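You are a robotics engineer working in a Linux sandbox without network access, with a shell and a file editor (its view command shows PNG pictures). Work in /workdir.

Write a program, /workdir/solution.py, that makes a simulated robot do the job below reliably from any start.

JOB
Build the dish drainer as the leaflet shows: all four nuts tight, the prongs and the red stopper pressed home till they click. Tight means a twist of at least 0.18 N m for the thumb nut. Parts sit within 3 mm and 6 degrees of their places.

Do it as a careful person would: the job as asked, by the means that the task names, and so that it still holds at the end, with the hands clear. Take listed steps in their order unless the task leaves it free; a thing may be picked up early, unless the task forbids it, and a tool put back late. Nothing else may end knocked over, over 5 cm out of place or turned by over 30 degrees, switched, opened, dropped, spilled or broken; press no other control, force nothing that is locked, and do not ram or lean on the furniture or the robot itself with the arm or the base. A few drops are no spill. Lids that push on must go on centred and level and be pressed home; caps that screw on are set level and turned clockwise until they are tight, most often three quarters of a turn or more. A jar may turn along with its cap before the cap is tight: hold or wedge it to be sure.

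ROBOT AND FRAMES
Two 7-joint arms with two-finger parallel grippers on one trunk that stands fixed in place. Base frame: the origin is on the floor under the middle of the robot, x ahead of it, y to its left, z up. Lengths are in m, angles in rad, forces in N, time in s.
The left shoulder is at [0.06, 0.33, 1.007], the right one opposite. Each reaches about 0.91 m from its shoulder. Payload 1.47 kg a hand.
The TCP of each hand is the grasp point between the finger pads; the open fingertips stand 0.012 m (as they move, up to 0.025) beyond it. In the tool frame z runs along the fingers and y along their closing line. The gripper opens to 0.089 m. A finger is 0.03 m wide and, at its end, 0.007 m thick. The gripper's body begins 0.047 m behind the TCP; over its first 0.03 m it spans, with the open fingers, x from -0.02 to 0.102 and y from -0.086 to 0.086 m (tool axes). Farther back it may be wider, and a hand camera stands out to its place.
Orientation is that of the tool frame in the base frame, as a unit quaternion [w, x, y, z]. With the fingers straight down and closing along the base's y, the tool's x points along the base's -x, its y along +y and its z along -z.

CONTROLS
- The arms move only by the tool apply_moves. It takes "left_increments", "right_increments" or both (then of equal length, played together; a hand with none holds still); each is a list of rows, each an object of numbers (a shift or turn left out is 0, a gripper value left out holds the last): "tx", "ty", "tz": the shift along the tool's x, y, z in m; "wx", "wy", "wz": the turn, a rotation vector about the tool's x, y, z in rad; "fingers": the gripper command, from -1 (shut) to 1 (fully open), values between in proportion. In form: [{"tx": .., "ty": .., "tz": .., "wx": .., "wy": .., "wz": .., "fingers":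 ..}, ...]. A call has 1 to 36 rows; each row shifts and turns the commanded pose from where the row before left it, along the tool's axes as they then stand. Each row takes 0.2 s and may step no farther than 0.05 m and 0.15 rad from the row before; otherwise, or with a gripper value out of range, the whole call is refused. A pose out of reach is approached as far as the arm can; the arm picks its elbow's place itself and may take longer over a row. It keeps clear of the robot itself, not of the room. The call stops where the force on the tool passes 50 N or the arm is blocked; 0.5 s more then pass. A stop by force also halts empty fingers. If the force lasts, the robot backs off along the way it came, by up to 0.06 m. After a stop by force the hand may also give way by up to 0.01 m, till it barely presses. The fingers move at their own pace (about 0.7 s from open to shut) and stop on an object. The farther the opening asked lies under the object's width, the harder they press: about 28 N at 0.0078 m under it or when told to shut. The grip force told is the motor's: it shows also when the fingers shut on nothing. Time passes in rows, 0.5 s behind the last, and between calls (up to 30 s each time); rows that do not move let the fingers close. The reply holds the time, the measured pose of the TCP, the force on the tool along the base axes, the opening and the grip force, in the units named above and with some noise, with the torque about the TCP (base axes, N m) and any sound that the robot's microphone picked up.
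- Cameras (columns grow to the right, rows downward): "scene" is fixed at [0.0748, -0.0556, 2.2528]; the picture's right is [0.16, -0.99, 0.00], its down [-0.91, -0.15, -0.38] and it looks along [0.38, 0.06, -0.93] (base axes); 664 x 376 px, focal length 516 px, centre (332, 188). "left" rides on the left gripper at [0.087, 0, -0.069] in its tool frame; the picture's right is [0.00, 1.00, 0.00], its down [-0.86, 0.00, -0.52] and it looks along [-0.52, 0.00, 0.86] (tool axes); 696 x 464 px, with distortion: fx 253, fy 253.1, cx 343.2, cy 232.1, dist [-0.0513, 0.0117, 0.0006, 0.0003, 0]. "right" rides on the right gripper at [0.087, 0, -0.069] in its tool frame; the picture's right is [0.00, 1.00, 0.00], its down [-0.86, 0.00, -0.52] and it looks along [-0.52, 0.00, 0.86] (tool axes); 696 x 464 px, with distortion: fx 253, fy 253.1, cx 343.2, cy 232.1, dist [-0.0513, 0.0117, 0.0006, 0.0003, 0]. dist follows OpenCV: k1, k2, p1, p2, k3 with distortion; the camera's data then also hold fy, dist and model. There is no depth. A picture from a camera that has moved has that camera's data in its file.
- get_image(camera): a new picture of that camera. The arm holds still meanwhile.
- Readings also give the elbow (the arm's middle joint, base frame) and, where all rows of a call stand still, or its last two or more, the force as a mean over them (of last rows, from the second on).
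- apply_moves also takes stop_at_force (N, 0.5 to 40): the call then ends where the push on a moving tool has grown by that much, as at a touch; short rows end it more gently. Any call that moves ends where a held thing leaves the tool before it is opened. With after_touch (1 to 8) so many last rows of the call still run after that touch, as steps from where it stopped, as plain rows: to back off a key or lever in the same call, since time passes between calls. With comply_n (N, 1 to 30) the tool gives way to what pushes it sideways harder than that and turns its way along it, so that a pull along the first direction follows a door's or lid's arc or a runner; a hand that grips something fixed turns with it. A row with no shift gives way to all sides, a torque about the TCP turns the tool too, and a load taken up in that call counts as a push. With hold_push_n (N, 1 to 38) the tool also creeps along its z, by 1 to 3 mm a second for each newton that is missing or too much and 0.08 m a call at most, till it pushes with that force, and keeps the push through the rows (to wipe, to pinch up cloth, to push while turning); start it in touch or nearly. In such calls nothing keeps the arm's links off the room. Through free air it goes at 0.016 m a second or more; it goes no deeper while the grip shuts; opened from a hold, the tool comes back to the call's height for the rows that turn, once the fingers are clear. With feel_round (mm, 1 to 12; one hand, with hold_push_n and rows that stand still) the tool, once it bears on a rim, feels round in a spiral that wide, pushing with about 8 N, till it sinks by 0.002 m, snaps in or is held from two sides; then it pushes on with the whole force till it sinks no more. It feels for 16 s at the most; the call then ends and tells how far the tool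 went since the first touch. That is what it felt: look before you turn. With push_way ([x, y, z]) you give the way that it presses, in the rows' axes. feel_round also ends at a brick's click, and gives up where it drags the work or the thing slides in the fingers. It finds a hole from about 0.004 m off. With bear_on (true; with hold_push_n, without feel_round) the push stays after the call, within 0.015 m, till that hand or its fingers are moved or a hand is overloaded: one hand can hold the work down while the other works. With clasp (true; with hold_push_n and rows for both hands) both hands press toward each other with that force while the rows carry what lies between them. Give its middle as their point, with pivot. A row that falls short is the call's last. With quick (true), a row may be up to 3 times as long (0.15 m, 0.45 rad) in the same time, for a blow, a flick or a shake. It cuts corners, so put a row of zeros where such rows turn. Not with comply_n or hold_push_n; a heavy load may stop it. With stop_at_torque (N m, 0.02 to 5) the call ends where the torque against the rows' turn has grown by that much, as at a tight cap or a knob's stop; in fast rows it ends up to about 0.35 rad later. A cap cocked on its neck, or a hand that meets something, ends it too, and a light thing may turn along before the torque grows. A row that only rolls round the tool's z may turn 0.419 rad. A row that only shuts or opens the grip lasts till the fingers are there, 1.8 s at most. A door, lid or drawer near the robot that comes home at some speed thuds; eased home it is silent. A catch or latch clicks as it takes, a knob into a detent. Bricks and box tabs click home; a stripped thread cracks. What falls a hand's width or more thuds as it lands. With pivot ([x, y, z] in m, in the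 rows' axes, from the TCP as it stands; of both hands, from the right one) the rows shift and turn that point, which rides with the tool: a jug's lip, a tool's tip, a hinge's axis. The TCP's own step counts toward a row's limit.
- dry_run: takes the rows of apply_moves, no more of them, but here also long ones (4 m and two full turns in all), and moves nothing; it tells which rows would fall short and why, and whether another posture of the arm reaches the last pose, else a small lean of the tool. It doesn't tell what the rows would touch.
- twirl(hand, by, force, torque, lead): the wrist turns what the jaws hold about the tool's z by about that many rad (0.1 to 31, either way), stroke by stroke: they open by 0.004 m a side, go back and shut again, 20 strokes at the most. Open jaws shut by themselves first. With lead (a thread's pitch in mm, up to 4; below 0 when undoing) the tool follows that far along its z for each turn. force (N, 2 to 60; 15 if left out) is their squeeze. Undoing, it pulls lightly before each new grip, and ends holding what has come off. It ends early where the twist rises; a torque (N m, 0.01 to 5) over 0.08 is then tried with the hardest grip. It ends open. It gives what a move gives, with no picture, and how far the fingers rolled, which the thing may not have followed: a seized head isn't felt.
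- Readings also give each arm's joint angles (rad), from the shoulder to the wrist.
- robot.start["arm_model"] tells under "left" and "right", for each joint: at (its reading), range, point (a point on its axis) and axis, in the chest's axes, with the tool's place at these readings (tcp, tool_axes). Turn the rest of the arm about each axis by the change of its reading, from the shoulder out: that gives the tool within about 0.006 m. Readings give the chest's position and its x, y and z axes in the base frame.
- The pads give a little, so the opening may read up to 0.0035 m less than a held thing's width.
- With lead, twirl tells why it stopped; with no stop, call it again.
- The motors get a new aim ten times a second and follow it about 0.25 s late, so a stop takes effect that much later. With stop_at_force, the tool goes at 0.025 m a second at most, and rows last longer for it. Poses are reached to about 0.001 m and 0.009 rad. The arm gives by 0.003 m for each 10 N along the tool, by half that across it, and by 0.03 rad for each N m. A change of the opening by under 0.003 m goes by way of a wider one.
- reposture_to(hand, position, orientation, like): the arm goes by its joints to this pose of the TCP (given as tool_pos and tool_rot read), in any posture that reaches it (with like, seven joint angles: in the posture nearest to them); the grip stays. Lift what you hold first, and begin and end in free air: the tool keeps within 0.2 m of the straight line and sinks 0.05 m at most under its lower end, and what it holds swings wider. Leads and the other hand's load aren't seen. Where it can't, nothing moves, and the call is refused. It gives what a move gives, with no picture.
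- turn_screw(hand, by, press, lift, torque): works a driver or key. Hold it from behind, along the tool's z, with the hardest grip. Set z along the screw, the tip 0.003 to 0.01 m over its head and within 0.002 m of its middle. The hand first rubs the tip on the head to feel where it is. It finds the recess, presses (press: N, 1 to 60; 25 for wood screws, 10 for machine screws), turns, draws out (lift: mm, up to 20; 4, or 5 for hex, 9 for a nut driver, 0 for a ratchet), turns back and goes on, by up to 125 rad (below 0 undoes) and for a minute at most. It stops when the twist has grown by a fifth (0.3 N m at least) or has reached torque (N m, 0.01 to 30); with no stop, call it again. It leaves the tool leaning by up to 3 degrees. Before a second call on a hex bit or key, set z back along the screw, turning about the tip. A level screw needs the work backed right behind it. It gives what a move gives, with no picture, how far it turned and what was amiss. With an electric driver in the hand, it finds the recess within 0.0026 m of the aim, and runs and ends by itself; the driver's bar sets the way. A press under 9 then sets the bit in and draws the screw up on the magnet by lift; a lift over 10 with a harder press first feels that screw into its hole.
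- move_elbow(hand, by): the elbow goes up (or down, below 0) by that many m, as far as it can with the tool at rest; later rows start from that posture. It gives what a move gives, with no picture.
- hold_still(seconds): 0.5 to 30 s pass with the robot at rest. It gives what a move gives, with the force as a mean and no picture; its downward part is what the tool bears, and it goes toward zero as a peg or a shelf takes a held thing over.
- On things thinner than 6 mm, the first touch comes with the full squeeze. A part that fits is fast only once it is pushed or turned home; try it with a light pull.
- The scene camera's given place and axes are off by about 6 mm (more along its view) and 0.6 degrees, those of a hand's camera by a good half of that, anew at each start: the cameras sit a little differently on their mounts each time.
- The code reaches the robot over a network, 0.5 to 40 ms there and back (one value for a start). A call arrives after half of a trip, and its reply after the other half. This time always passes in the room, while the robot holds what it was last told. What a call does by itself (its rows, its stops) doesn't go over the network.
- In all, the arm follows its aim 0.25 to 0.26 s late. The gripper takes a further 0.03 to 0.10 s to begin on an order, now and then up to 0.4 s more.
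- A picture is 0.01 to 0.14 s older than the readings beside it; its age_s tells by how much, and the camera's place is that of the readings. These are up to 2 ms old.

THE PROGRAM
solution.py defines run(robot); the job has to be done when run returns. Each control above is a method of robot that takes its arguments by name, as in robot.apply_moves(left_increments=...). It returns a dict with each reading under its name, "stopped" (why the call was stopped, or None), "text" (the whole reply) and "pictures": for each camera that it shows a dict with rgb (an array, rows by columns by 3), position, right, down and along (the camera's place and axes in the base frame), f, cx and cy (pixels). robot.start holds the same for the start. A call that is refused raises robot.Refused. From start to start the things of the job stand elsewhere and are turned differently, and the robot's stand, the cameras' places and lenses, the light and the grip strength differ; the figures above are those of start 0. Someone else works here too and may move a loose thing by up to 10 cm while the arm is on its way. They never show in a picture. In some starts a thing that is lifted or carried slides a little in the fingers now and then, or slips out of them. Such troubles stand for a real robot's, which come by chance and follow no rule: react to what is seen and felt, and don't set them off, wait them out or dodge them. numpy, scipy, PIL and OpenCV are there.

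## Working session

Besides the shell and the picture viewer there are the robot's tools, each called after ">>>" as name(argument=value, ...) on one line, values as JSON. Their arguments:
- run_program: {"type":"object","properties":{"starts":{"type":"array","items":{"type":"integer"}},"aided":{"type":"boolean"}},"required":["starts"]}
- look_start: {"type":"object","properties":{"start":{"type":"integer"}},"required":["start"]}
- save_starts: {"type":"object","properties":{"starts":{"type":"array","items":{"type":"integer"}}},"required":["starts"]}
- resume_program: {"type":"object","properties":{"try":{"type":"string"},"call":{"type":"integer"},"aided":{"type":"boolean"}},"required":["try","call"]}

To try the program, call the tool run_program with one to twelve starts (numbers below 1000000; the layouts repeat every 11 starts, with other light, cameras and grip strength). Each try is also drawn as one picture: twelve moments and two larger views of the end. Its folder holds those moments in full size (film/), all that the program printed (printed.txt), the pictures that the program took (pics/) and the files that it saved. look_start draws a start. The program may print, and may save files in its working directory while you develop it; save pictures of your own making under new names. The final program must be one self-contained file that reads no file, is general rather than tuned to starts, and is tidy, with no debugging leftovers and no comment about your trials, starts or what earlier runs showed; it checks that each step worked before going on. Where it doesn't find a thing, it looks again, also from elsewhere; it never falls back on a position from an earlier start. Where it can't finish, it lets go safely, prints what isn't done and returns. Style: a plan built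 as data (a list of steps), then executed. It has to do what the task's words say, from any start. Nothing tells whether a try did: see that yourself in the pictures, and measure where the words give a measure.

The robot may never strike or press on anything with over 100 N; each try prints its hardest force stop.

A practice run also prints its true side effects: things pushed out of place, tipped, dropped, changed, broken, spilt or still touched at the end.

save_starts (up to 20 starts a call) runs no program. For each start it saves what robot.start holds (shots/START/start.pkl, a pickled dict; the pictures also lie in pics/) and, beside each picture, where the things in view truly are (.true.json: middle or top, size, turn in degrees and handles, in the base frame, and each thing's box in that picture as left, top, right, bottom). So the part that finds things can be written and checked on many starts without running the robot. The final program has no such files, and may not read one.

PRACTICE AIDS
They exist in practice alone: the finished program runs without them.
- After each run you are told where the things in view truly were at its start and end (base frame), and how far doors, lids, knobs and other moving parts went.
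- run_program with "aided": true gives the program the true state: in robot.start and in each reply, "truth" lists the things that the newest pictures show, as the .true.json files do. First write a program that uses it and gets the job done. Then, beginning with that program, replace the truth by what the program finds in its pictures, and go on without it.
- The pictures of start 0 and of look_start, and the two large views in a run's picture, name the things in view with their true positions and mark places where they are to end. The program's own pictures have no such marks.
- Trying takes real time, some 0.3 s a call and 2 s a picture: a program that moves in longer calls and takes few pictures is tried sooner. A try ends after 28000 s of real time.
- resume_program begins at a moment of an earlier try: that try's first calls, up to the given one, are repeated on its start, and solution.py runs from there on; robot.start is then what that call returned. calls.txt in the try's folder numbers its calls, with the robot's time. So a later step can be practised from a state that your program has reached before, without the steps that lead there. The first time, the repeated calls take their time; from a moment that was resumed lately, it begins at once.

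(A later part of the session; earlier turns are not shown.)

View /workdir/tmp/a.png

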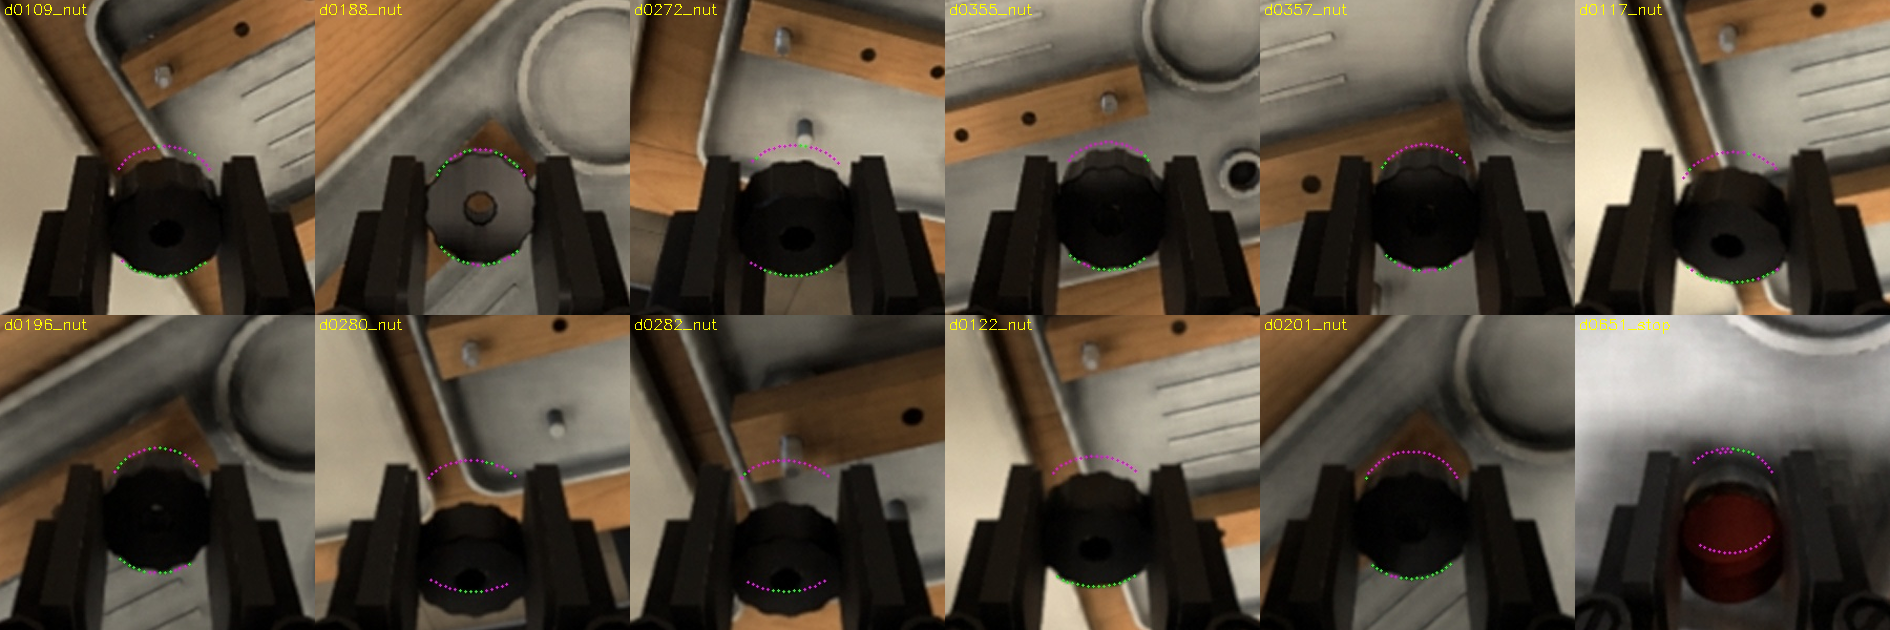

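```bash
cd /workdir && wc -l src/*.py && cat build.sh && cat src/a_geom.py src/b_view.py
```

```text
  117 src/a_geom.py
  148 src/b_view.py
  275 src/c_parts.py
  105 src/d_vision.py
  153 src/e_world.py
  144 src/f_arm.py
  138 src/g_plan.py
  408 src/h_job.py
 1488 total
#!/bin/bash
# build.sh [dev files...] : concatenates the sources (and dev extras) into solution.py
cd /workdir; cat src/*.py "$@" > solution.py; python -m py_compile solution.py && wc -l solution.py
"""Builds the dish drainer in the leaflet's order: rails, nuts, hoops, stopper, cups, prongs."""
from collections import namedtuple
from functools import lru_cache
from itertools import product

import cv2
import numpy as np
from scipy.ndimage import map_coordinates
from scipy.spatial.transform import Rotation

# ---------------------------------------------------------------------------- geometry
# A pose is a 4 x 4 matrix. Lengths are in m and angles in rad.

MM = 0.001
UP = np.array([0.0, 0.0, 1.0])
TABLE = 0.74


def pose(position=(0, 0, 0), rotvec=(0, 0, 0)):
    out = np.eye(4)
    out[:3, :3] = cv2.Rodrigues(np.array(rotvec, float))[0]
    out[:3, 3] = position
    return out


def shift(x=0.0, y=0.0, z=0.0):
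    return pose((x, y, z))


def upright(position, yaw=0.0):
    return pose(position, (0, 0, yaw))


def spin(yaw):
    return pose(rotvec=(0, 0, yaw))


def inverse(frame):
    return np.linalg.inv(frame)


def apply(frame, points):
    return np.asarray(points, float) @ frame[:3, :3].T + frame[:3, 3]


def rotvec_of(frame):
    return Rotation.from_matrix(frame[:3, :3]).as_rotvec()


def yaw_of(frame):
    return np.arctan2(frame[1, 0], frame[0, 0])


def tilt_of(frame):
    return np.arccos(np.clip(frame[2, 2], -1, 1))


def wrap(angle):
    return (angle + np.pi) % (2 * np.pi) - np.pi


def norm(vectors):
    return np.linalg.norm(vectors, axis=-1)


def unit(vectors):
    return vectors / np.maximum(norm(vectors), 1e-12)[..., None]


def circle(count):
    angles = np.linspace(0, 2 * np.pi, count, endpoint=False)
    return np.c_[np.cos(angles), np.sin(angles), np.zeros(count)]


def box(xs, ys, zs):
    return np.array([(x, y, z) for x in xs for y in ys for z in zs], float)


def nudged(frame, step):
    """The pose shifted by step[:3] and turned about its own origin by step[3:], along the base axes."""
    out = pose(rotvec=step[3:6]) @ frame
    out[:3, 3] = frame[:3, 3] + step[:3]
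    return out


def difference(goal, start):
    """The step that nudged() needs to take start to goal."""
    return np.r_[goal[:3, 3] - start[:3, 3], rotvec_of(goal @ inverse(start))]


def tool_pose(position, yaw, lean=0.0):
    """Fingers down with the camera on the side yaw; lean swings the fingertips toward that side."""
    return upright(position, yaw) @ pose(rotvec=(0, -lean, 0)) @ pose(rotvec=(np.pi, 0, 0))


# ---------------------------------------------------------------------------- the gripper's shape

FULLY_OPEN = 88.7 * MM
FINGER_HALF_WIDTH = 15.5 * MM


def fingertip(opening):
    """How far the fingertips stand beyond the TCP: they swing on links 55 mm long."""
    return np.sqrt(0.055 ** 2 - (opening / 2 - 0.0089) ** 2) - 0.0297


def finger_blocks(opening):
    """The corners of the fingers and of their links, in tool axes."""
    inner, tip, wide = opening / 2, fingertip(opening), (-FINGER_HALF_WIDTH, FINGER_HALF_WIDTH)
    end = box(wide, (inner, inner + 0.007), [tip])
    root = box(wide, (inner, inner + 0.014), [tip - 0.037])
    knuckle = box(wide, (inner, inner + 0.036), [tip - 0.056])
    hinge = box(wide, (0.008, 0.075), [-0.06])
    return [np.vstack(faces) * [1, side, 1] for faces in ((end, root), (root, knuckle), (knuckle, hinge))
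            for side in (1, -1)]


# ---------------------------------------------------------------------------- pictures

CAMERA_IN_TOOL = np.array([[0, -0.8562, -0.5167, 0.0868],
                           [1, 0, 0, 0],
                           [0, -0.5167, 0.8562, -0.0693],
                           [0, 0, 0, 1]])
WOOD = np.array([150.0, 105.0, 65.0], np.float32)


class Camera:
    """What is learnt about a hand camera: its offset from its stated place, and its colour balance."""

    def __init__(self):
        self.mount = np.eye(4)
        self.balance = np.ones(3, np.float32)


class View:
    """A picture from a hand camera."""

    def __init__(self, picture, camera, opening):
        self.raw = np.asarray(picture["rgb"])
        self.height, self.width = self.raw.shape[:2]
        axes = np.c_[picture["right"], picture["down"], picture["along"]]
        self.stated = pose(picture["position"], Rotation.from_matrix(axes).as_rotvec())
        self.lens = np.array([[picture["f"], 0, picture["cx"] - 0.5],
                              [0, picture.get("fy", picture["f"]), picture["cy"] - 0.5],
                              [0, 0, 1.0]])
        self.distortion = np.array(picture.get("dist", np.zeros(5)), float)
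        self.camera, self.opening = camera, opening

    @property
    def rgb(self):
        return self.raw * self.camera.balance

    @property
    def frame(self):
        return self.stated @ self.camera.mount

    @property
    def eye(self):
        return self.frame[:3, 3]

    @property
    def tool(self):
        return self.stated @ inverse(CAMERA_IN_TOOL)

    def project(self, points):
        local = apply(inverse(self.frame), points)
        depth = np.maximum(local[..., 2], 1e-3)
        x, y = local[..., 0] / depth, local[..., 1] / depth
        r2 = np.minimum(x * x + y * y, 5.0)
        k1, k2, p1, p2, k3 = self.distortion
        gain = 1 + r2 * (k1 + r2 * (k2 + r2 * k3)) + np.clip(2 * (p1 * y + p2 * x), -0.01, 0.01)
        return np.stack([(x * gain + p2 * r2) * self.lens[0, 0] + self.lens[0, 2],
                         (y * gain + p1 * r2) * self.lens[1, 1] + self.lens[1, 2]], -1)

    def clear(self, things=(), margin=4):
        """A mask of the pixels that neither the gripper nor any of these things cover."""
        mask = np.pad(np.ones((self.height - 4, self.width - 4), np.uint8), 2)
        mask[int(self.project(apply(self.tool, [0.033, 0, -0.047]))[1]):] = 0
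        pieces = [apply(self.tool, block) for block in finger_blocks(self.opening)]
        for piece in pieces + [piece for thing in things for piece in thing.pieces]:
            if ((piece - self.eye) @ self.frame[:3, 2]).min() > 5 * MM:
                hull = cv2.convexHull(self.project(piece).round().astype(np.int32))
                cv2.fillConvexPoly(mask, hull, 0)
                cv2.polylines(mask, [hull], True, 0, 2 * margin)
        return mask


class Grid:
    """Square cells over the table; a map on it has x along its columns and y along its rows."""

    def __init__(self, low, high, cell):
        self.low, self.cell = np.array(low[:2], float), cell
        self.size = 4 * np.ceil((np.array(high[:2]) - self.low) / (4 * cell)).astype(int)
        self.shape = tuple(self.size[::-1])

    def cells(self, points):
        return np.rint((np.asarray(points)[..., :2] - self.low) / self.cell).astype(np.int32)

    def points(self, cells, z):
        flat = self.low + self.cell * np.asarray(cells, float)
        return np.concatenate([flat, np.full(flat.shape[:-1] + (1,), z)], -1)

    def read(self, layer, points):
        cells = np.clip(self.cells(points), 0, self.size - 1)
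        return layer[cells[..., 1], cells[..., 0]]

    def overhead(self, view, image, z):
        """The image laid flat on the plane at height z; it is zero where the view doesn't show that plane."""
        points = self.points(np.dstack(np.meshgrid(*(np.arange(1.5, count, 4) for count in self.size))), z)
        pixels = cv2.resize(view.project(points).astype(np.float32), None, fx=4, fy=4)
        return cv2.remap(image, np.clip(pixels, -9, 9999), None, cv2.INTER_LINEAR)


def sample(image, pixels, order=1):
    return map_coordinates(image, [pixels[..., 1], pixels[..., 0]], order=order)


def hull_outline(view, pieces, spacing=2.5):
    """Points on the outline of a union of convex point sets, and their outward directions in the picture."""
    hulls = []
    for piece in pieces:
        pixels = view.project(piece)
        order = cv2.convexHull(pixels.astype(np.float32), returnPoints=False)[:, 0]
        along = np.roll(pixels[order], -1, 0) - pixels[order]
        hulls.append((piece[order], pixels[order], norm(along), unit(along)[:, ::-1] * [1, -1]))
    points, outward = [], []
    for index, (corners, _, lengths, normals) in enumerate(hulls):
        ends = np.cumsum(lengths)
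        stations = np.linspace(0, ends[-1], int(np.clip(ends[-1] / spacing, 1, 200)), endpoint=False)
        side = np.searchsorted(ends, stations)
        rest = ((ends[side] - stations) / np.maximum(lengths[side], 1e-9))[:, None]
        spots = corners[side] * rest + np.roll(corners, -1, 0)[side] * (1 - rest)
        probes = view.project(spots) + 1.5 * normals[side]
        keep = np.ones(len(spots), bool)
        for other, (_, pixels, _, others) in enumerate(hulls):
            if other != index:
                keep &= (probes @ others.T - (pixels * others).sum(1)).max(1) > 0
        points.append(spots[keep])
        outward.append(normals[side][keep])
    return np.vstack(points), np.vstack(outward)


def edge_outline(view, points, tangents, normals):
    """The same for given edges, each with its direction and its outward side in space."""
    pixels = view.project(points)
    across = unit(view.project(points + 1e-4 * tangents) - pixels)[:, ::-1] * [1, -1]
    side = np.sign(((view.project(points + 1e-4 * normals) - pixels) * across).sum(1))
    return points, across * side[:, None]


def find_edges(image, clear, pixels, outward, reach):
    """For each outline point: how far out (px) the image falls most steeply, how steeply, and whether it shows."""
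    offsets = np.arange(-reach - 1.5, reach + 1.6, 0.5)
    probes = pixels[:, None] + offsets[:, None] * outward[:, None]
    profile, shown = sample(image, probes), sample(clear, probes, 0) > 0
    shown, offsets = shown[:, :-4] & shown[:, 4:], offsets[2:-2]
    fall = (profile[:, :-4] - profile[:, 4:]) * shown
    peak = (fall[:, 1:-1] >= fall[:, :-2]) & (fall[:, 1:-1] >= fall[:, 2:]) & shown[:, :-2] & shown[:, 2:]
    best = 1 + np.argmax(fall[:, 1:-1] * peak * (1 - 0.5 * (offsets[1:-1] / reach) ** 2), 1)
    rows = np.arange(len(best))
    before, here, after = fall[rows, best - 1], fall[rows, best], fall[rows, best + 1]
    found = offsets[best] + 0.25 * np.clip((after - before) / np.maximum(2 * here - before - after, 1e-6), -1, 1)
    return found, np.where(peak[rows, best - 1], here, 0), shown[:, len(offsets) // 2]
```

```bash
cd /workdir && cat src/c_parts.py
```

```text
# ---------------------------------------------------------------------------- the parts
# A part's frame has its origin in the middle of its foot and z up as it stands in the drainer.


def chroma(rgb):
    return np.log((rgb[..., ::2] + 6) / (rgb[..., 1:2] + 6))


def likeness(rgb, colour, tolerance):
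    """Near 1 where a pixel has the hue and saturation of colour, whatever its brightness."""
    return np.exp(-((chroma(rgb) - chroma(np.float32(colour))) ** 2).sum(-1) / (2 * tolerance ** 2))


def darkness(rgb, size):
    """Near 1 on dark patches that are less than size pixels wide."""
    level = np.log(rgb[..., 0] + 10)
    return np.minimum(cv2.morphologyEx(level, cv2.MORPH_BLACKHAT, np.ones((size, size), np.uint8)), 1)


def paleness(rgb):
    """1 on grey or white, 0 on wood."""
    return np.clip((0.6 - np.log((rgb[..., 0] + 6) / (rgb[..., 2] + 6))) / 0.25, 0, 1)


def ring_edge(centre, radius, side=1):
    """Points, directions and normals along a level circle; the normals point in if side is -1."""
    spokes = circle(max(10, int(2 * np.pi * radius / (2.5 * MM))))
    return np.array([np.add(centre, radius * spokes), np.cross(UP, spokes), side * spokes])


def straight_edge(start, end, normal):
    points = np.linspace(start, end, int(norm(np.subtract(end, start)) / (4 * MM)))
    return np.array(np.broadcast_arrays(points, unit(points[1] - points[0]), np.array(normal, float)))


def placed_edges(view, frame, edges):
    return edge_outline(view, apply(frame, edges[0]), *(edges[1:] @ frame[:3, :3].T))


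class Kind:
    """A kind of thing.

    pieces are convex point sets that make up its body, period is the turn after which it looks the same, and rests
    are the ways it can lie on a table. Along its outline the picture falls in channel; evidence() is high at its
    inside probes and low at its outside ones. It meets its seat at the height entry, and is in place once it is
    less than slack over it."""

    period, cell, count, least_score, least_match = 2 * np.pi, 2 * MM, 1, 0.25, 0.55
    rests, spread = [np.eye(4)], np.array([4 * MM, 4 * MM, 0, 0, 0, 0.05])
    leans, banks, offsets = (0.0, 0.15, -0.15, 0.3, -0.3, 0.45, -0.45, 0.6), (0.0,), (0.0,)
    gap, slack, presses, clicks = 10 * MM, 3 * MM, (14, 26), False
    play = np.array([1.5 * MM, 0.7 * MM, 1 * MM, 0.005, 0.01, 0.003])

    def grip(self, lean, bank, offset):
        """The tool's pose in the part's frame."""
        low = max(self.grip_height, 2.5 * MM + FINGER_HALF_WIDTH * abs(np.sin(lean)))
        tips = pose((offset, 0, low), (bank, 0, 0)) @ tool_pose((0, 0, 0), 0, lean)
        return tips @ shift(z=self.grip_depth - fingertip(self.width))

    def outlines(self, view, frame):
        return [(self.channel, *hull_outline(view, [apply(frame, piece) for piece in self.pieces]))]

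    def probes(self, rest):
        return apply(rest, self.inside), apply(rest, self.outside)


class Base(Kind):
    name, cell, channel, least_match = "base", 4 * MM, (0, 0.3, 0.7), 0.5
    half = np.array([170, 120]) * MM
    floor, rim_top, post_top, stud_top, ring_top, drain_top, peg_top = np.array([8, 20, 20, 49, 17, 16, 21]) * MM
    studs = np.array([(-146, 82), (74, 82), (-146, -28), (74, -28)]) * MM
    rings = np.array([(127, 72), (127, -10)]) * MM
    pegs = np.array([(40, -86), (-40, -86), (-120, -86)]) * MM
    drain = np.array([127, -86]) * MM

    def __init__(self):
        self.pieces = [box(*np.outer(self.half, (-1, 1)), (0, self.floor))]
        edges, inside, outside = [], [], []
        for out in circle(4):
            along = np.cross(UP, out)
            middle = out * np.r_[self.half, 0] + self.rim_top * UP
            ends = middle + np.outer((-1, 1), along * np.r_[self.half, 0])
            short = ends + np.outer((20 * MM, -20 * MM), along)
            edges += [straight_edge(*short, out), straight_edge(*(short - 3 * MM * out), -out)]
            inside.append(np.linspace(*short, 7) - 10 * MM * out)
            outside.append(np.linspace(*short, 7) + 10 * MM * out)
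            wall = np.vstack([ends, ends - 3 * MM * out])
            self.pieces.append(np.vstack([wall, wall * [1, 1, 0]]))
        rounds = [(ring, self.ring_top, 31.6, 28.1) for ring in self.rings] + [(self.drain, self.drain_top, 11.7, 8.1)]
        for centre, top, outer, inner in rounds:
            edges += [ring_edge((*centre, top), outer * MM), ring_edge((*centre, top), inner * MM, -1)]
        rounds += [(stud, top, radius, 0) for stud in self.studs for top, radius in ((self.post_top, 11), (self.stud_top, 3))]
        rounds += [(peg, self.peg_top, 3.5, 0) for peg in self.pegs]
        for centre, top, outer, _ in rounds:
            self.pieces.append(np.vstack([circle(16) * outer * MM + (*centre, z) for z in (0, top)]))
        self.edges, self.inside, self.outside = np.hstack(edges), np.vstack(inside), np.vstack(outside)

    def evidence(self, rgb):
        return paleness(rgb)

    def outlines(self, view, frame):
        return [(self.channel, *placed_edges(view, frame, self.edges))]


class Leaflet(Kind):
    """Its origin is the middle of its lower edge, and it leans back toward +x."""

    name, cell, channel, least_match = "leaflet", 4 * MM, (0, 0, 1), 0.7
    half_width, length, slope = 0.21, 0.297, np.array([0.5, 0, 0.866])

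    def __init__(self):
        rungs = [box([0], (-self.half_width, self.half_width), [0]) + rise * self.slope
                 for rise in np.linspace(0, self.length, 25)]
        self.pieces = [np.vstack(pair) for pair in zip(rungs, rungs[1:])]
        self.edges = np.hstack([straight_edge(*rungs[0], -self.slope),
                                straight_edge(rungs[0][0], rungs[12][0], (0, -1, 0)),
                                straight_edge(rungs[0][1], rungs[12][1], (0, 1, 0))])
        points, _, normals = self.edges[:, ::8]
        self.inside, self.outside = points - 14 * MM * normals, points + 14 * MM * normals

    def evidence(self, rgb):
        return paleness(rgb)

    def outlines(self, view, frame):
        return [(self.channel, *placed_edges(view, frame, self.edges))]


class Rail(Kind):
    name, count, period, channel, least_score = "rail", 2, np.pi, (0.7, 0, -1), 0.15
    length, width, height, entry, grip_height, grip_depth = np.array([250, 22, 16, 29, 3, 0]) * MM
    offsets = np.array([0, 30, -30, 60, -60]) * MM
    holes = np.array([-75, -45, -15, 15, 45, 75]) * MM

    def __init__(self):
        self.pieces = [box((-self.length / 2, self.length / 2), (-self.width / 2, self.width / 2), (0, self.height))]
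        self.inside = box(np.r_[-110 * MM, self.holes, 110 * MM], [0], [self.height])
        self.outside = (self.inside[1:] + self.inside[:-1]) / 2
        self.edges = np.hstack([ring_edge(centre, 3.3 * MM) for centre in self.inside])

    def evidence(self, rgb):
        return darkness(rgb, 17)

    def outlines(self, view, frame):
        return super().outlines(view, frame) + [((-1, 0, 0), *placed_edges(view, frame, self.edges))]


class Sockets(Kind):
    """The holes for the hoops in both rails, in the base's frame."""

    name, spread = "sockets", np.array([1 * MM, 1 * MM, 0, 0, 0, 0.005])

    def __init__(self):
        rails = Base.studs.reshape(2, 2, 2).mean(1)
        centres = box(rails[0, 0] + Rail.holes, rails[:, 1], [Base.post_top + Rail.height])
        self.edges = np.hstack([ring_edge(centre, 3.3 * MM) for centre in centres])

    def outlines(self, view, frame):
        return [((-1, 0, 0), *placed_edges(view, frame, self.edges))]


class Hoop(Kind):
    name, count, period, channel = "hoop", 6, np.pi, (-1, 0, 0)
    half_span, top, bend, width, height = np.array([55, 85.3, 25.5, 4.6, 87.6]) * MM
    entry, slack, gap, grip_height, grip_depth = np.array([13, 4, 7, 85.3, 12]) * MM
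    leans, banks, presses = (0.0, 0.15, -0.15, 0.3, 0.45, 0.6), (0.3, -0.3), ()
    play = np.array([1.5 * MM, 0.7 * MM, 1 * MM, 0.02, 0.01, 0.003])
    rests = [pose((0, 0, 3 * MM), (lean, 0, 0)) for lean in (-0.06, 0.06)]
    spread = np.array([4 * MM, 4 * MM, 0, 0.04, 0, 0.05])

    def __init__(self):
        knee = np.array([self.half_span, 0, self.top - self.bend])
        arc = knee + self.bend * (circle(32)[:8, [0, 2, 1]] - [1, 0, 0])
        side = np.vstack([np.linspace([self.half_span, 0, 0], knee, 12, endpoint=False), arc,
                          np.linspace([self.half_span - self.bend, 0, self.top], [2.5 * MM, 0, self.top], 6)])
        self.wire = np.vstack([side, side[::-1] * [-1, 1, 1]])
        ball = np.vstack([np.eye(3), -np.eye(3)]) * self.width / 2
        joints = self.wire[[0, 12, 15, 17, 20, 31, 34, 36, 39, 51]]
        self.pieces = [np.vstack([start + ball, end + ball]) for start, end in zip(joints, joints[1:])]
        self.inside = self.wire[[5, 11, 16, 20, 23, 28, 31, 35, 40, 46]]
        self.outside = np.vstack([self.inside[3:7] + (0, side * 10 * MM, 0) for side in (-1, 1)])

    def evidence(self, rgb):
        return darkness(rgb, 17)

    def outlines(self, view, frame):
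        wire = apply(frame, self.wire[1:-1])
        along = unit(np.gradient(wire, axis=0))
        aside = unit(np.cross(along, wire - view.eye))
        return [(self.channel, *edge_outline(view, wire + side * self.width / 2, along, side)) for side in (aside, -aside)]


class Turned(Kind):
    """A round part, whose profiles give (height, radius) pairs in mm for each of its pieces."""

    period, offsets, spread = 0.0, np.array([0, 8, -8]) * MM, np.array([4 * MM, 4 * MM, 0, 0, 0, 0])

    def __init__(self):
        self.pieces = [np.vstack([circle(32) * radius + z * UP for z, radius in profile]) * MM
                       for profile in self.profiles]
        spokes = np.vstack([circle(4) * 0.3 * self.width, [0, 0, 0]])
        self.inside = np.vstack([spokes + share * self.height * UP for share in (0.25, 0.9)])

    def evidence(self, rgb):
        return likeness(rgb, self.colour, 0.1 + 0.25 * norm(chroma(np.float32(self.colour))))

    def probes(self, rest):
        body = apply(rest, np.vstack(self.pieces)) * [1, 1, 0]
        return apply(rest, self.inside), body[np.argmax(circle(12) @ body.T, 1)] + 9 * MM * circle(12)


class Nut(Turned):
    name, count, colour, channel, least_match = "nut", 4, (38, 36, 35), (-1, 0, 0), 0.35
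    profiles = [[(0, 13.2), (16, 13.2)]]
    width, height, entry, slack, grip_height, grip_depth = np.array([26, 16, 13, 9.5, 3, 0]) * MM

    def evidence(self, rgb):
        return darkness(rgb, 91) * likeness(rgb, self.colour, 0.3)


class Stopper(Turned):
    name, colour, channel, clicks, least_match = "stopper", (149, 43, 30), (0.5, -1, 0), True, 0.5
    profiles = [[(0, 7.5), (7, 7.5)], [(7, 12), (16, 12)]]
    width, height, entry, grip_height, grip_depth = np.array([24, 16, 7, 8.5, 0]) * MM


class GreenCup(Turned):
    name, colour, channel = "green cup", (53, 73, 54), (-1, 1, 0)
    profiles = [[(0, 27), (88, 27)]]
    width, height, entry, slack, grip_height, grip_depth = np.array([54, 88, 9, 4, 68, 14]) * MM


class PinkCup(GreenCup):
    name, colour, channel = "pink cup", (110, 52, 53), (0.5, -1, 0.5)


class Prong(Turned):
    name, count, colour, channel, clicks = "prong", 3, (39, 62, 50), (-1, 0.5, 0.3), True
    profiles = [[(0, 14), (4, 14)], [(4, 7.5), (81, 6.6), (85, 4.8), (87, 1)]]
    width, height, entry, grip_height, grip_depth = np.array([15, 87, 13, 66, 14]) * MM


BASE, LEAFLET, SOCKETS = Base(), Leaflet(), Sockets()
PARTS = RAIL, HOOP, GREEN_CUP, PINK_CUP, PRONG, STOPPER, NUT = \
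    Rail(), Hoop(), GreenCup(), PinkCup(), Prong(), Stopper(), Nut()


class Thing:
    """A thing as last seen. match is the share of its outline that showed; seat is its place once it is built in."""

    def __init__(self, kind, frame, score=0.0):
        self.kind, self.frame, self.score, self.match, self.seat = kind, frame, score, 0.0, None

    @property
    def position(self):
        return self.frame[:3, 3]

    @property
    def pieces(self):
        return [apply(self.frame, piece) for piece in self.kind.pieces]

    @property
    def footprint(self):
        return cv2.convexHull(np.vstack(self.pieces)[:, :2].astype(np.float32))[:, 0]

    def adopt(self, sighting):
        """Takes the pose of a new sighting, without swapping ends."""
        swapped = self.kind.period == np.pi and self.frame[:3, 0] @ sighting.frame[:3, 0] < 0
        self.frame, self.match = sighting.frame @ spin(np.pi * swapped), sighting.match

    def overlaps(self, other):
        shared = cv2.intersectConvexConvex(self.footprint / MM, other.footprint / MM)[0]
        smaller = min(cv2.contourArea(thing.footprint / MM) for thing in (self, other))
        return shared > 0.3 * smaller or norm(self.position - other.position) < 15 * MM
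```

```bash
cd /workdir && cat src/d_vision.py src/e_world.py
```

```text
# ---------------------------------------------------------------------------- finding things

WORK_AREA = ((0.12, -0.8), (1.1, 0.8))
MOUNT_SPREAD = np.array([3 * MM, 3 * MM, 5 * MM, 0.005, 0.005, 0.005])


def balance_colours(camera, views):
    """Scales the colours so that the table top looks the same in any light."""
    samples = np.vstack([Grid(view.eye - 0.3, view.eye + 0.3, 6 * MM)
                        .overhead(view, view.raw * view.clear()[..., None], TABLE).reshape(-1, 3) for view in views])
    samples = samples[samples.min(1) > 15].astype(np.float32)
    warmth = np.log(samples[:, 0] / samples[:, 2])
    typical = np.percentile(warmth, 85)
    for _ in range(5):
        wooden = np.abs(warmth - typical) < 0.15
        typical = np.median(warmth[wooden])
    camera.balance = WOOD / np.median(samples[wooden], 0)


def slopes(view, points, outward, about):
    """How far out (px) each outline point goes for a unit shift or turn along the axes of the frame about."""
    axes, arms = about[:3, :3].T, points - about[:3, 3]
    motions = np.concatenate([np.broadcast_to(axes[:, None], (3,) + arms.shape), np.cross(axes[:, None], arms)])
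    return ((view.project(points + 1e-5 * motions) - view.project(points)) * outward).sum(2).T / 1e-5


def fit(thing, views, spread=None, about=None, reaches=(6, 5, 4, 3, 2, 2), hidden_by=(), cameras=()):
    """Moves a thing until its outline lies on edges, and notes in thing.match how much of it does.

    spread is how far it may be expected to shift and turn along the axes of the frame about. The mounts of the
    given cameras are corrected along with it."""
    spread = thing.kind.spread if spread is None else spread
    about = upright(thing.position, yaw_of(thing.frame)) if about is None else about
    relative, masks, images = inverse(about) @ thing.frame, [view.clear(hidden_by) for view in views], {}
    scale = np.concatenate([spread] + [MOUNT_SPREAD] * len(cameras))
    state = np.concatenate([np.zeros(6)] + [difference(camera.mount, np.eye(4)) / MOUNT_SPREAD for camera in cameras])
    for reach in reaches:
        stiffness, pull, matched, counted = np.eye(len(state)), -state, 0, 0
        for view, mask in zip(views, masks):
            for channel, points, outward in thing.kind.outlines(view, thing.frame):
                if (view, channel) not in images:
                    images[view, channel] = view.rgb @ np.float32(channel)
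                found, fall, shown = find_edges(images[view, channel], mask, view.project(points), outward, reach)
                rows = np.zeros((len(points), len(state)))
                rows[:, :6] = slopes(view, points, outward, about)
                if view.camera in cameras:
                    first = 6 + 6 * cameras.index(view.camera)
                    rows[:, first:first + 6] = -slopes(view, points, outward, view.frame)
                rows *= scale
                weights = shown * np.clip(fall / 20, 0, 1) ** 2 / (1 + (4 * found / reach) ** 2)
                stiffness, pull = stiffness + rows.T * weights @ rows, pull + rows.T @ (weights * found)
                matched, counted = matched + np.sum(shown & (fall > 6) & (np.abs(found) < 1)), counted + shown.sum()
        state = state + np.linalg.solve(stiffness, pull)
        steps = [pose(step[:3], step[3:]) for step in (state * scale).reshape(-1, 6)]
        thing.frame = about @ steps[0] @ relative
        for camera, step in zip(cameras, steps[1:]):
            camera.mount = step
    thing.match = matched / max(counted, 15)
    return thing


def sweep(kind, rest, views, area, floor, count):
    """The likeliest things of a kind that rest within the area, going by all the views together."""
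    inside, outside = kind.probes(rest)
    probes = np.vstack([inside, outside])
    signs = np.r_[np.full(len(inside), 1 / len(inside)), np.full(len(outside), -1 / len(outside))]
    margin = int(norm(probes[:, :2]).max() / kind.cell) + 2
    grid = Grid(np.subtract(area[0], margin * kind.cell), np.add(area[1], margin * kind.cell), kind.cell)
    images = []
    for view in views:
        shown = view.clear().astype(np.float32)
        images.append(np.dstack([kind.evidence(view.rgb) * shown, shown]).astype(np.float32))
    levels, layers = np.rint(probes[:, 2] / kind.cell).astype(int), {}
    for level in set(levels):
        total, seen = cv2.split(sum(grid.overhead(view, image, floor + level * kind.cell)
                                    for view, image in zip(views, images)))
        layers[level] = cv2.GaussianBlur(total / np.maximum(seen, 1), (0, 0), 0.7)
    period = kind.period if tilt_of(rest) < 0.3 else 2 * np.pi
    yaws = np.linspace(0, period, 1 + int(period * margin / 2), endpoint=False)
    rows, columns = np.subtract(grid.shape, 2 * margin)
    peaks = []
    for yaw in yaws:
        score = np.zeros((rows, columns), np.float32)
        offsets = margin + np.rint(apply(spin(yaw), probes)[:, :2] / kind.cell).astype(int)
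        for (u, v), level, sign in zip(offsets, levels, signs):
            score = cv2.scaleAdd(layers[level][v:v + rows, u:u + columns], sign, score)
        tops = np.argwhere((score > kind.least_score) & (score >= cv2.dilate(score, np.ones((7, 7), np.uint8))))
        peaks += [(score[v, u], u + margin, v + margin, yaw) for v, u in tops]
    chosen = []
    for score, u, v, yaw in sorted(peaks, reverse=True)[:1500]:
        thing = Thing(kind, upright(grid.points((u, v), floor), yaw) @ rest, score)
        if all(norm(thing.position - other.position) > 6 * kind.cell or 0.4 < abs(yaw - turn) < period - 0.4
               for other, turn in chosen) and sum(thing.overlaps(other) for other, _ in chosen) < 2:
            chosen.append((thing, yaw))
        if len(chosen) == count:
            break
    return [thing for thing, _ in chosen]


def nearest_views(thing, views, count):
    probes = apply(thing.frame, thing.kind.inside)
    showing = [view for view in views if sample(view.clear(), view.project(probes), 0).mean() > 0.4]
    return sorted(showing, key=lambda view: norm(view.eye - thing.position))[:count]


# ---------------------------------------------------------------------------- what stands on the table

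TRAY_FLOOR, TRAY_RIM, HOLDER_TOP = TABLE + np.array([4, 12.5, 26]) * MM
MARGINS = np.array([0, 2, 4, 8, 14]) * MM


def disc(radius):
    return cv2.getStructuringElement(cv2.MORPH_ELLIPSE, (2 * int(round(radius)) + 1,) * 2)


def patches(mask, width):
    """The outlines of the patches in a mask that are at least so many cells wide."""
    mask = cv2.morphologyEx(mask.astype(np.uint8), cv2.MORPH_OPEN, np.ones((width, width), np.uint8))
    return [outline[:, 0] for outline in cv2.findContours(mask, cv2.RETR_EXTERNAL, cv2.CHAIN_APPROX_NONE)[0]]


def around(point, distance):
    return point[:2] - distance, point[:2] + distance


class World:
    """The things that have been seen, and maps of the table: floor bears things, ground adds rims and walls."""

    def __init__(self):
        self.grid = Grid((0.0, -0.9), (1.2, 0.9), 2 * MM)
        self.base, self.leaflet, self.parts = None, None, []
        self.table = np.ones(self.grid.shape, np.uint8)
        self.floor = np.full(self.grid.shape, (TABLE + TRAY_FLOOR) / 2, np.float32)
        self.ground = self.floor.copy()

    @property
    def things(self):
        return [thing for thing in (self.base, self.leaflet) if thing] + self.parts

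    def loose(self, kind):
        return [thing for thing in self.parts if thing.kind is kind and thing.seat is None]

    def seated(self, seat):
        return next((thing for thing in self.parts if thing.seat is seat), None)

    def move_base(self, frame):
        self.base.frame = frame
        for thing in self.parts:
            if thing.seat is not None:
                thing.frame = frame @ thing.seat

    def floor_at(self, point):
        if np.all(np.abs(apply(inverse(self.base.frame), point)[:2]) < BASE.half):
            return TABLE + BASE.floor
        return float(self.grid.read(self.floor, point))

    def behind_leaflet(self, point):
        x, y, _ = apply(inverse(self.leaflet.frame), point)
        return x > 0 and abs(y) < LEAFLET.half_width

    def paint(self, layer, points, value):
        cells = ((points[:, :2] - self.grid.low) / self.grid.cell * 16).round().astype(np.int32)
        cv2.fillConvexPoly(layer, cv2.convexHull(cells), float(value), shift=4)

    def note_bump(self, points):
        """Raises the ground under points that have met something unseen."""
        layer = np.zeros_like(self.ground)
        self.paint(layer, points, points[:, 2].min())
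        self.ground = np.maximum(self.ground, layer)

    def map_table(self, views):
        """Tells the table from the trays on it and the space around it, by where wood shows."""
        layers = []
        for view in views:
            rgb, clear = view.rgb, view.clear(self.things, 3)
            wood = (likeness(rgb, WOOD, 0.16) > 0.5) & (rgb[..., 0] > 50)
            layers.append(self.grid.overhead(view, np.dstack([wood * clear, clear]).astype(np.float32), TRAY_RIM))
        wooden, seen = cv2.split(sum(layers))
        bare = patches(wooden > np.maximum(0.7 * seen, 1.5), 9)
        middle = self.grid.cells(self.base.position)
        corners = np.vstack([patch for patch in bare if norm(patch - middle).min() * self.grid.cell < 0.58])
        self.table[:] = 0
        cv2.fillConvexPoly(self.table, cv2.boxPoints(cv2.minAreaRect(corners)).round().astype(np.int32), 1)
        distances = [cv2.distanceTransform(1 - known.astype(np.uint8), cv2.DIST_L2, 3)
                     for known in (wooden > 0.9, (wooden <= 0.9) & (seen > 1.5))]
        covered, trays = (distances[1] < distances[0]) * self.table, np.zeros_like(self.table)
        for thing in (self.base, self.leaflet):
            self.paint(covered, 1.05 * thing.footprint - 0.05 * thing.footprint.mean(0), 0)
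        for patch in patches(covered, 45):
            if not self.behind_leaflet(self.grid.points(patch.mean(0), TABLE)):
                cv2.fillConvexPoly(trays, cv2.convexHull(patch), 1)
        self.floor[:] = np.where(cv2.erode(trays, disc(4)), TRAY_FLOOR, TABLE)
        self.ground[:] = np.where(trays > cv2.erode(trays, disc(2)), TRAY_RIM, self.floor)
        for hoop in self.loose(HOOP):
            for foot in HOOP.wire[[0, -1]]:
                self.paint(self.ground, apply(hoop.frame, foot + box((-11, 11), (-22, 22), [0]) * MM), HOLDER_TOP)
        rows = np.flatnonzero(self.table.any(1))
        self.ground[:rows[0] + 20] = self.ground[rows[-1] + 20:] = TABLE + 1

    def heights(self, without=()):
        """A map of how high everything but these things reaches."""
        layer = np.zeros_like(self.ground)
        pieces = [piece for thing in self.things if thing not in without for piece in thing.pieces]
        for piece in sorted(pieces, key=lambda points: points[:, 2].max()):
            self.paint(layer, piece, piece[:, 2].max())
        return np.maximum(layer, self.ground)

    def obstacles(self, without=()):
        """That map, widened by each of the MARGINS in turn."""
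        layer = self.heights(without)
        return np.dstack([cv2.dilate(layer, disc(margin / self.grid.cell)) for margin in MARGINS])

    def room(self, obstacles, points):
        """How many of the MARGINS these points keep; 0 means that they touch something."""
        return int(np.all(points[:, 2:] > self.grid.read(obstacles, points), 0).sum())

    def spot(self, kind, views, area):
        """The loose things of a kind that the views show within the area, the clearest first."""
        others = [thing for thing in self.parts if thing.seat is not None or (thing.kind is not kind and thing.match)]
        candidates, found = [], []
        for rest in kind.rests:
            for thing in sweep(kind, rest, views, area, TRAY_FLOOR, kind.count + 5):
                if self.grid.read(self.table, thing.footprint).any() and not self.behind_leaflet(thing.position):
                    thing.frame[2, 3] += self.floor_at(thing.position) - TRAY_FLOOR
                    candidates.append(fit(thing, nearest_views(thing, views, 5), reaches=(8, 6, 4, 3, 2, 2)))
        for thing in sorted(candidates, key=lambda candidate: -candidate.score * candidate.match):
            if thing.match > kind.least_match and not any(thing.overlaps(other) for other in others + found):
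                if norm(apply(inverse(self.base.frame), thing.position)[:2] - BASE.drain) > 15 * MM or kind is not NUT:
                    found.append(thing)
        return found[:kind.count]

    def update(self, views, area, kinds=PARTS):
        """Brings the loose parts within the area up to date. One that doesn't show keeps its place, with no match."""
        for kind in kinds:
            known = self.loose(kind)
            missing = kind.count - sum(thing.kind is kind for thing in self.parts)
            lost = [thing for thing in known if np.all((area[0] < thing.position[:2]) & (thing.position[:2] < area[1]))]
            lost += [thing for thing in known if not thing.match and thing not in lost]
            if not lost and not missing:
                continue
            for thing in lost:
                thing.match = 0.0
            strangers = []
            for new in self.spot(kind, views, area):
                old = next((thing for thing in known if norm(thing.position - new.position) < 12 * MM), None)
                if old:
                    old.adopt(new)
                else:
                    strangers.append(new)
            for new in strangers:
                lost = [thing for thing in lost if not thing.match]
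                if missing:
                    self.parts.append(new)
                    missing -= 1
                elif lost and (new.match > 0.65 or len(views) > 2):
                    min(lost, key=lambda thing: norm(thing.position - new.position)).adopt(new)
```

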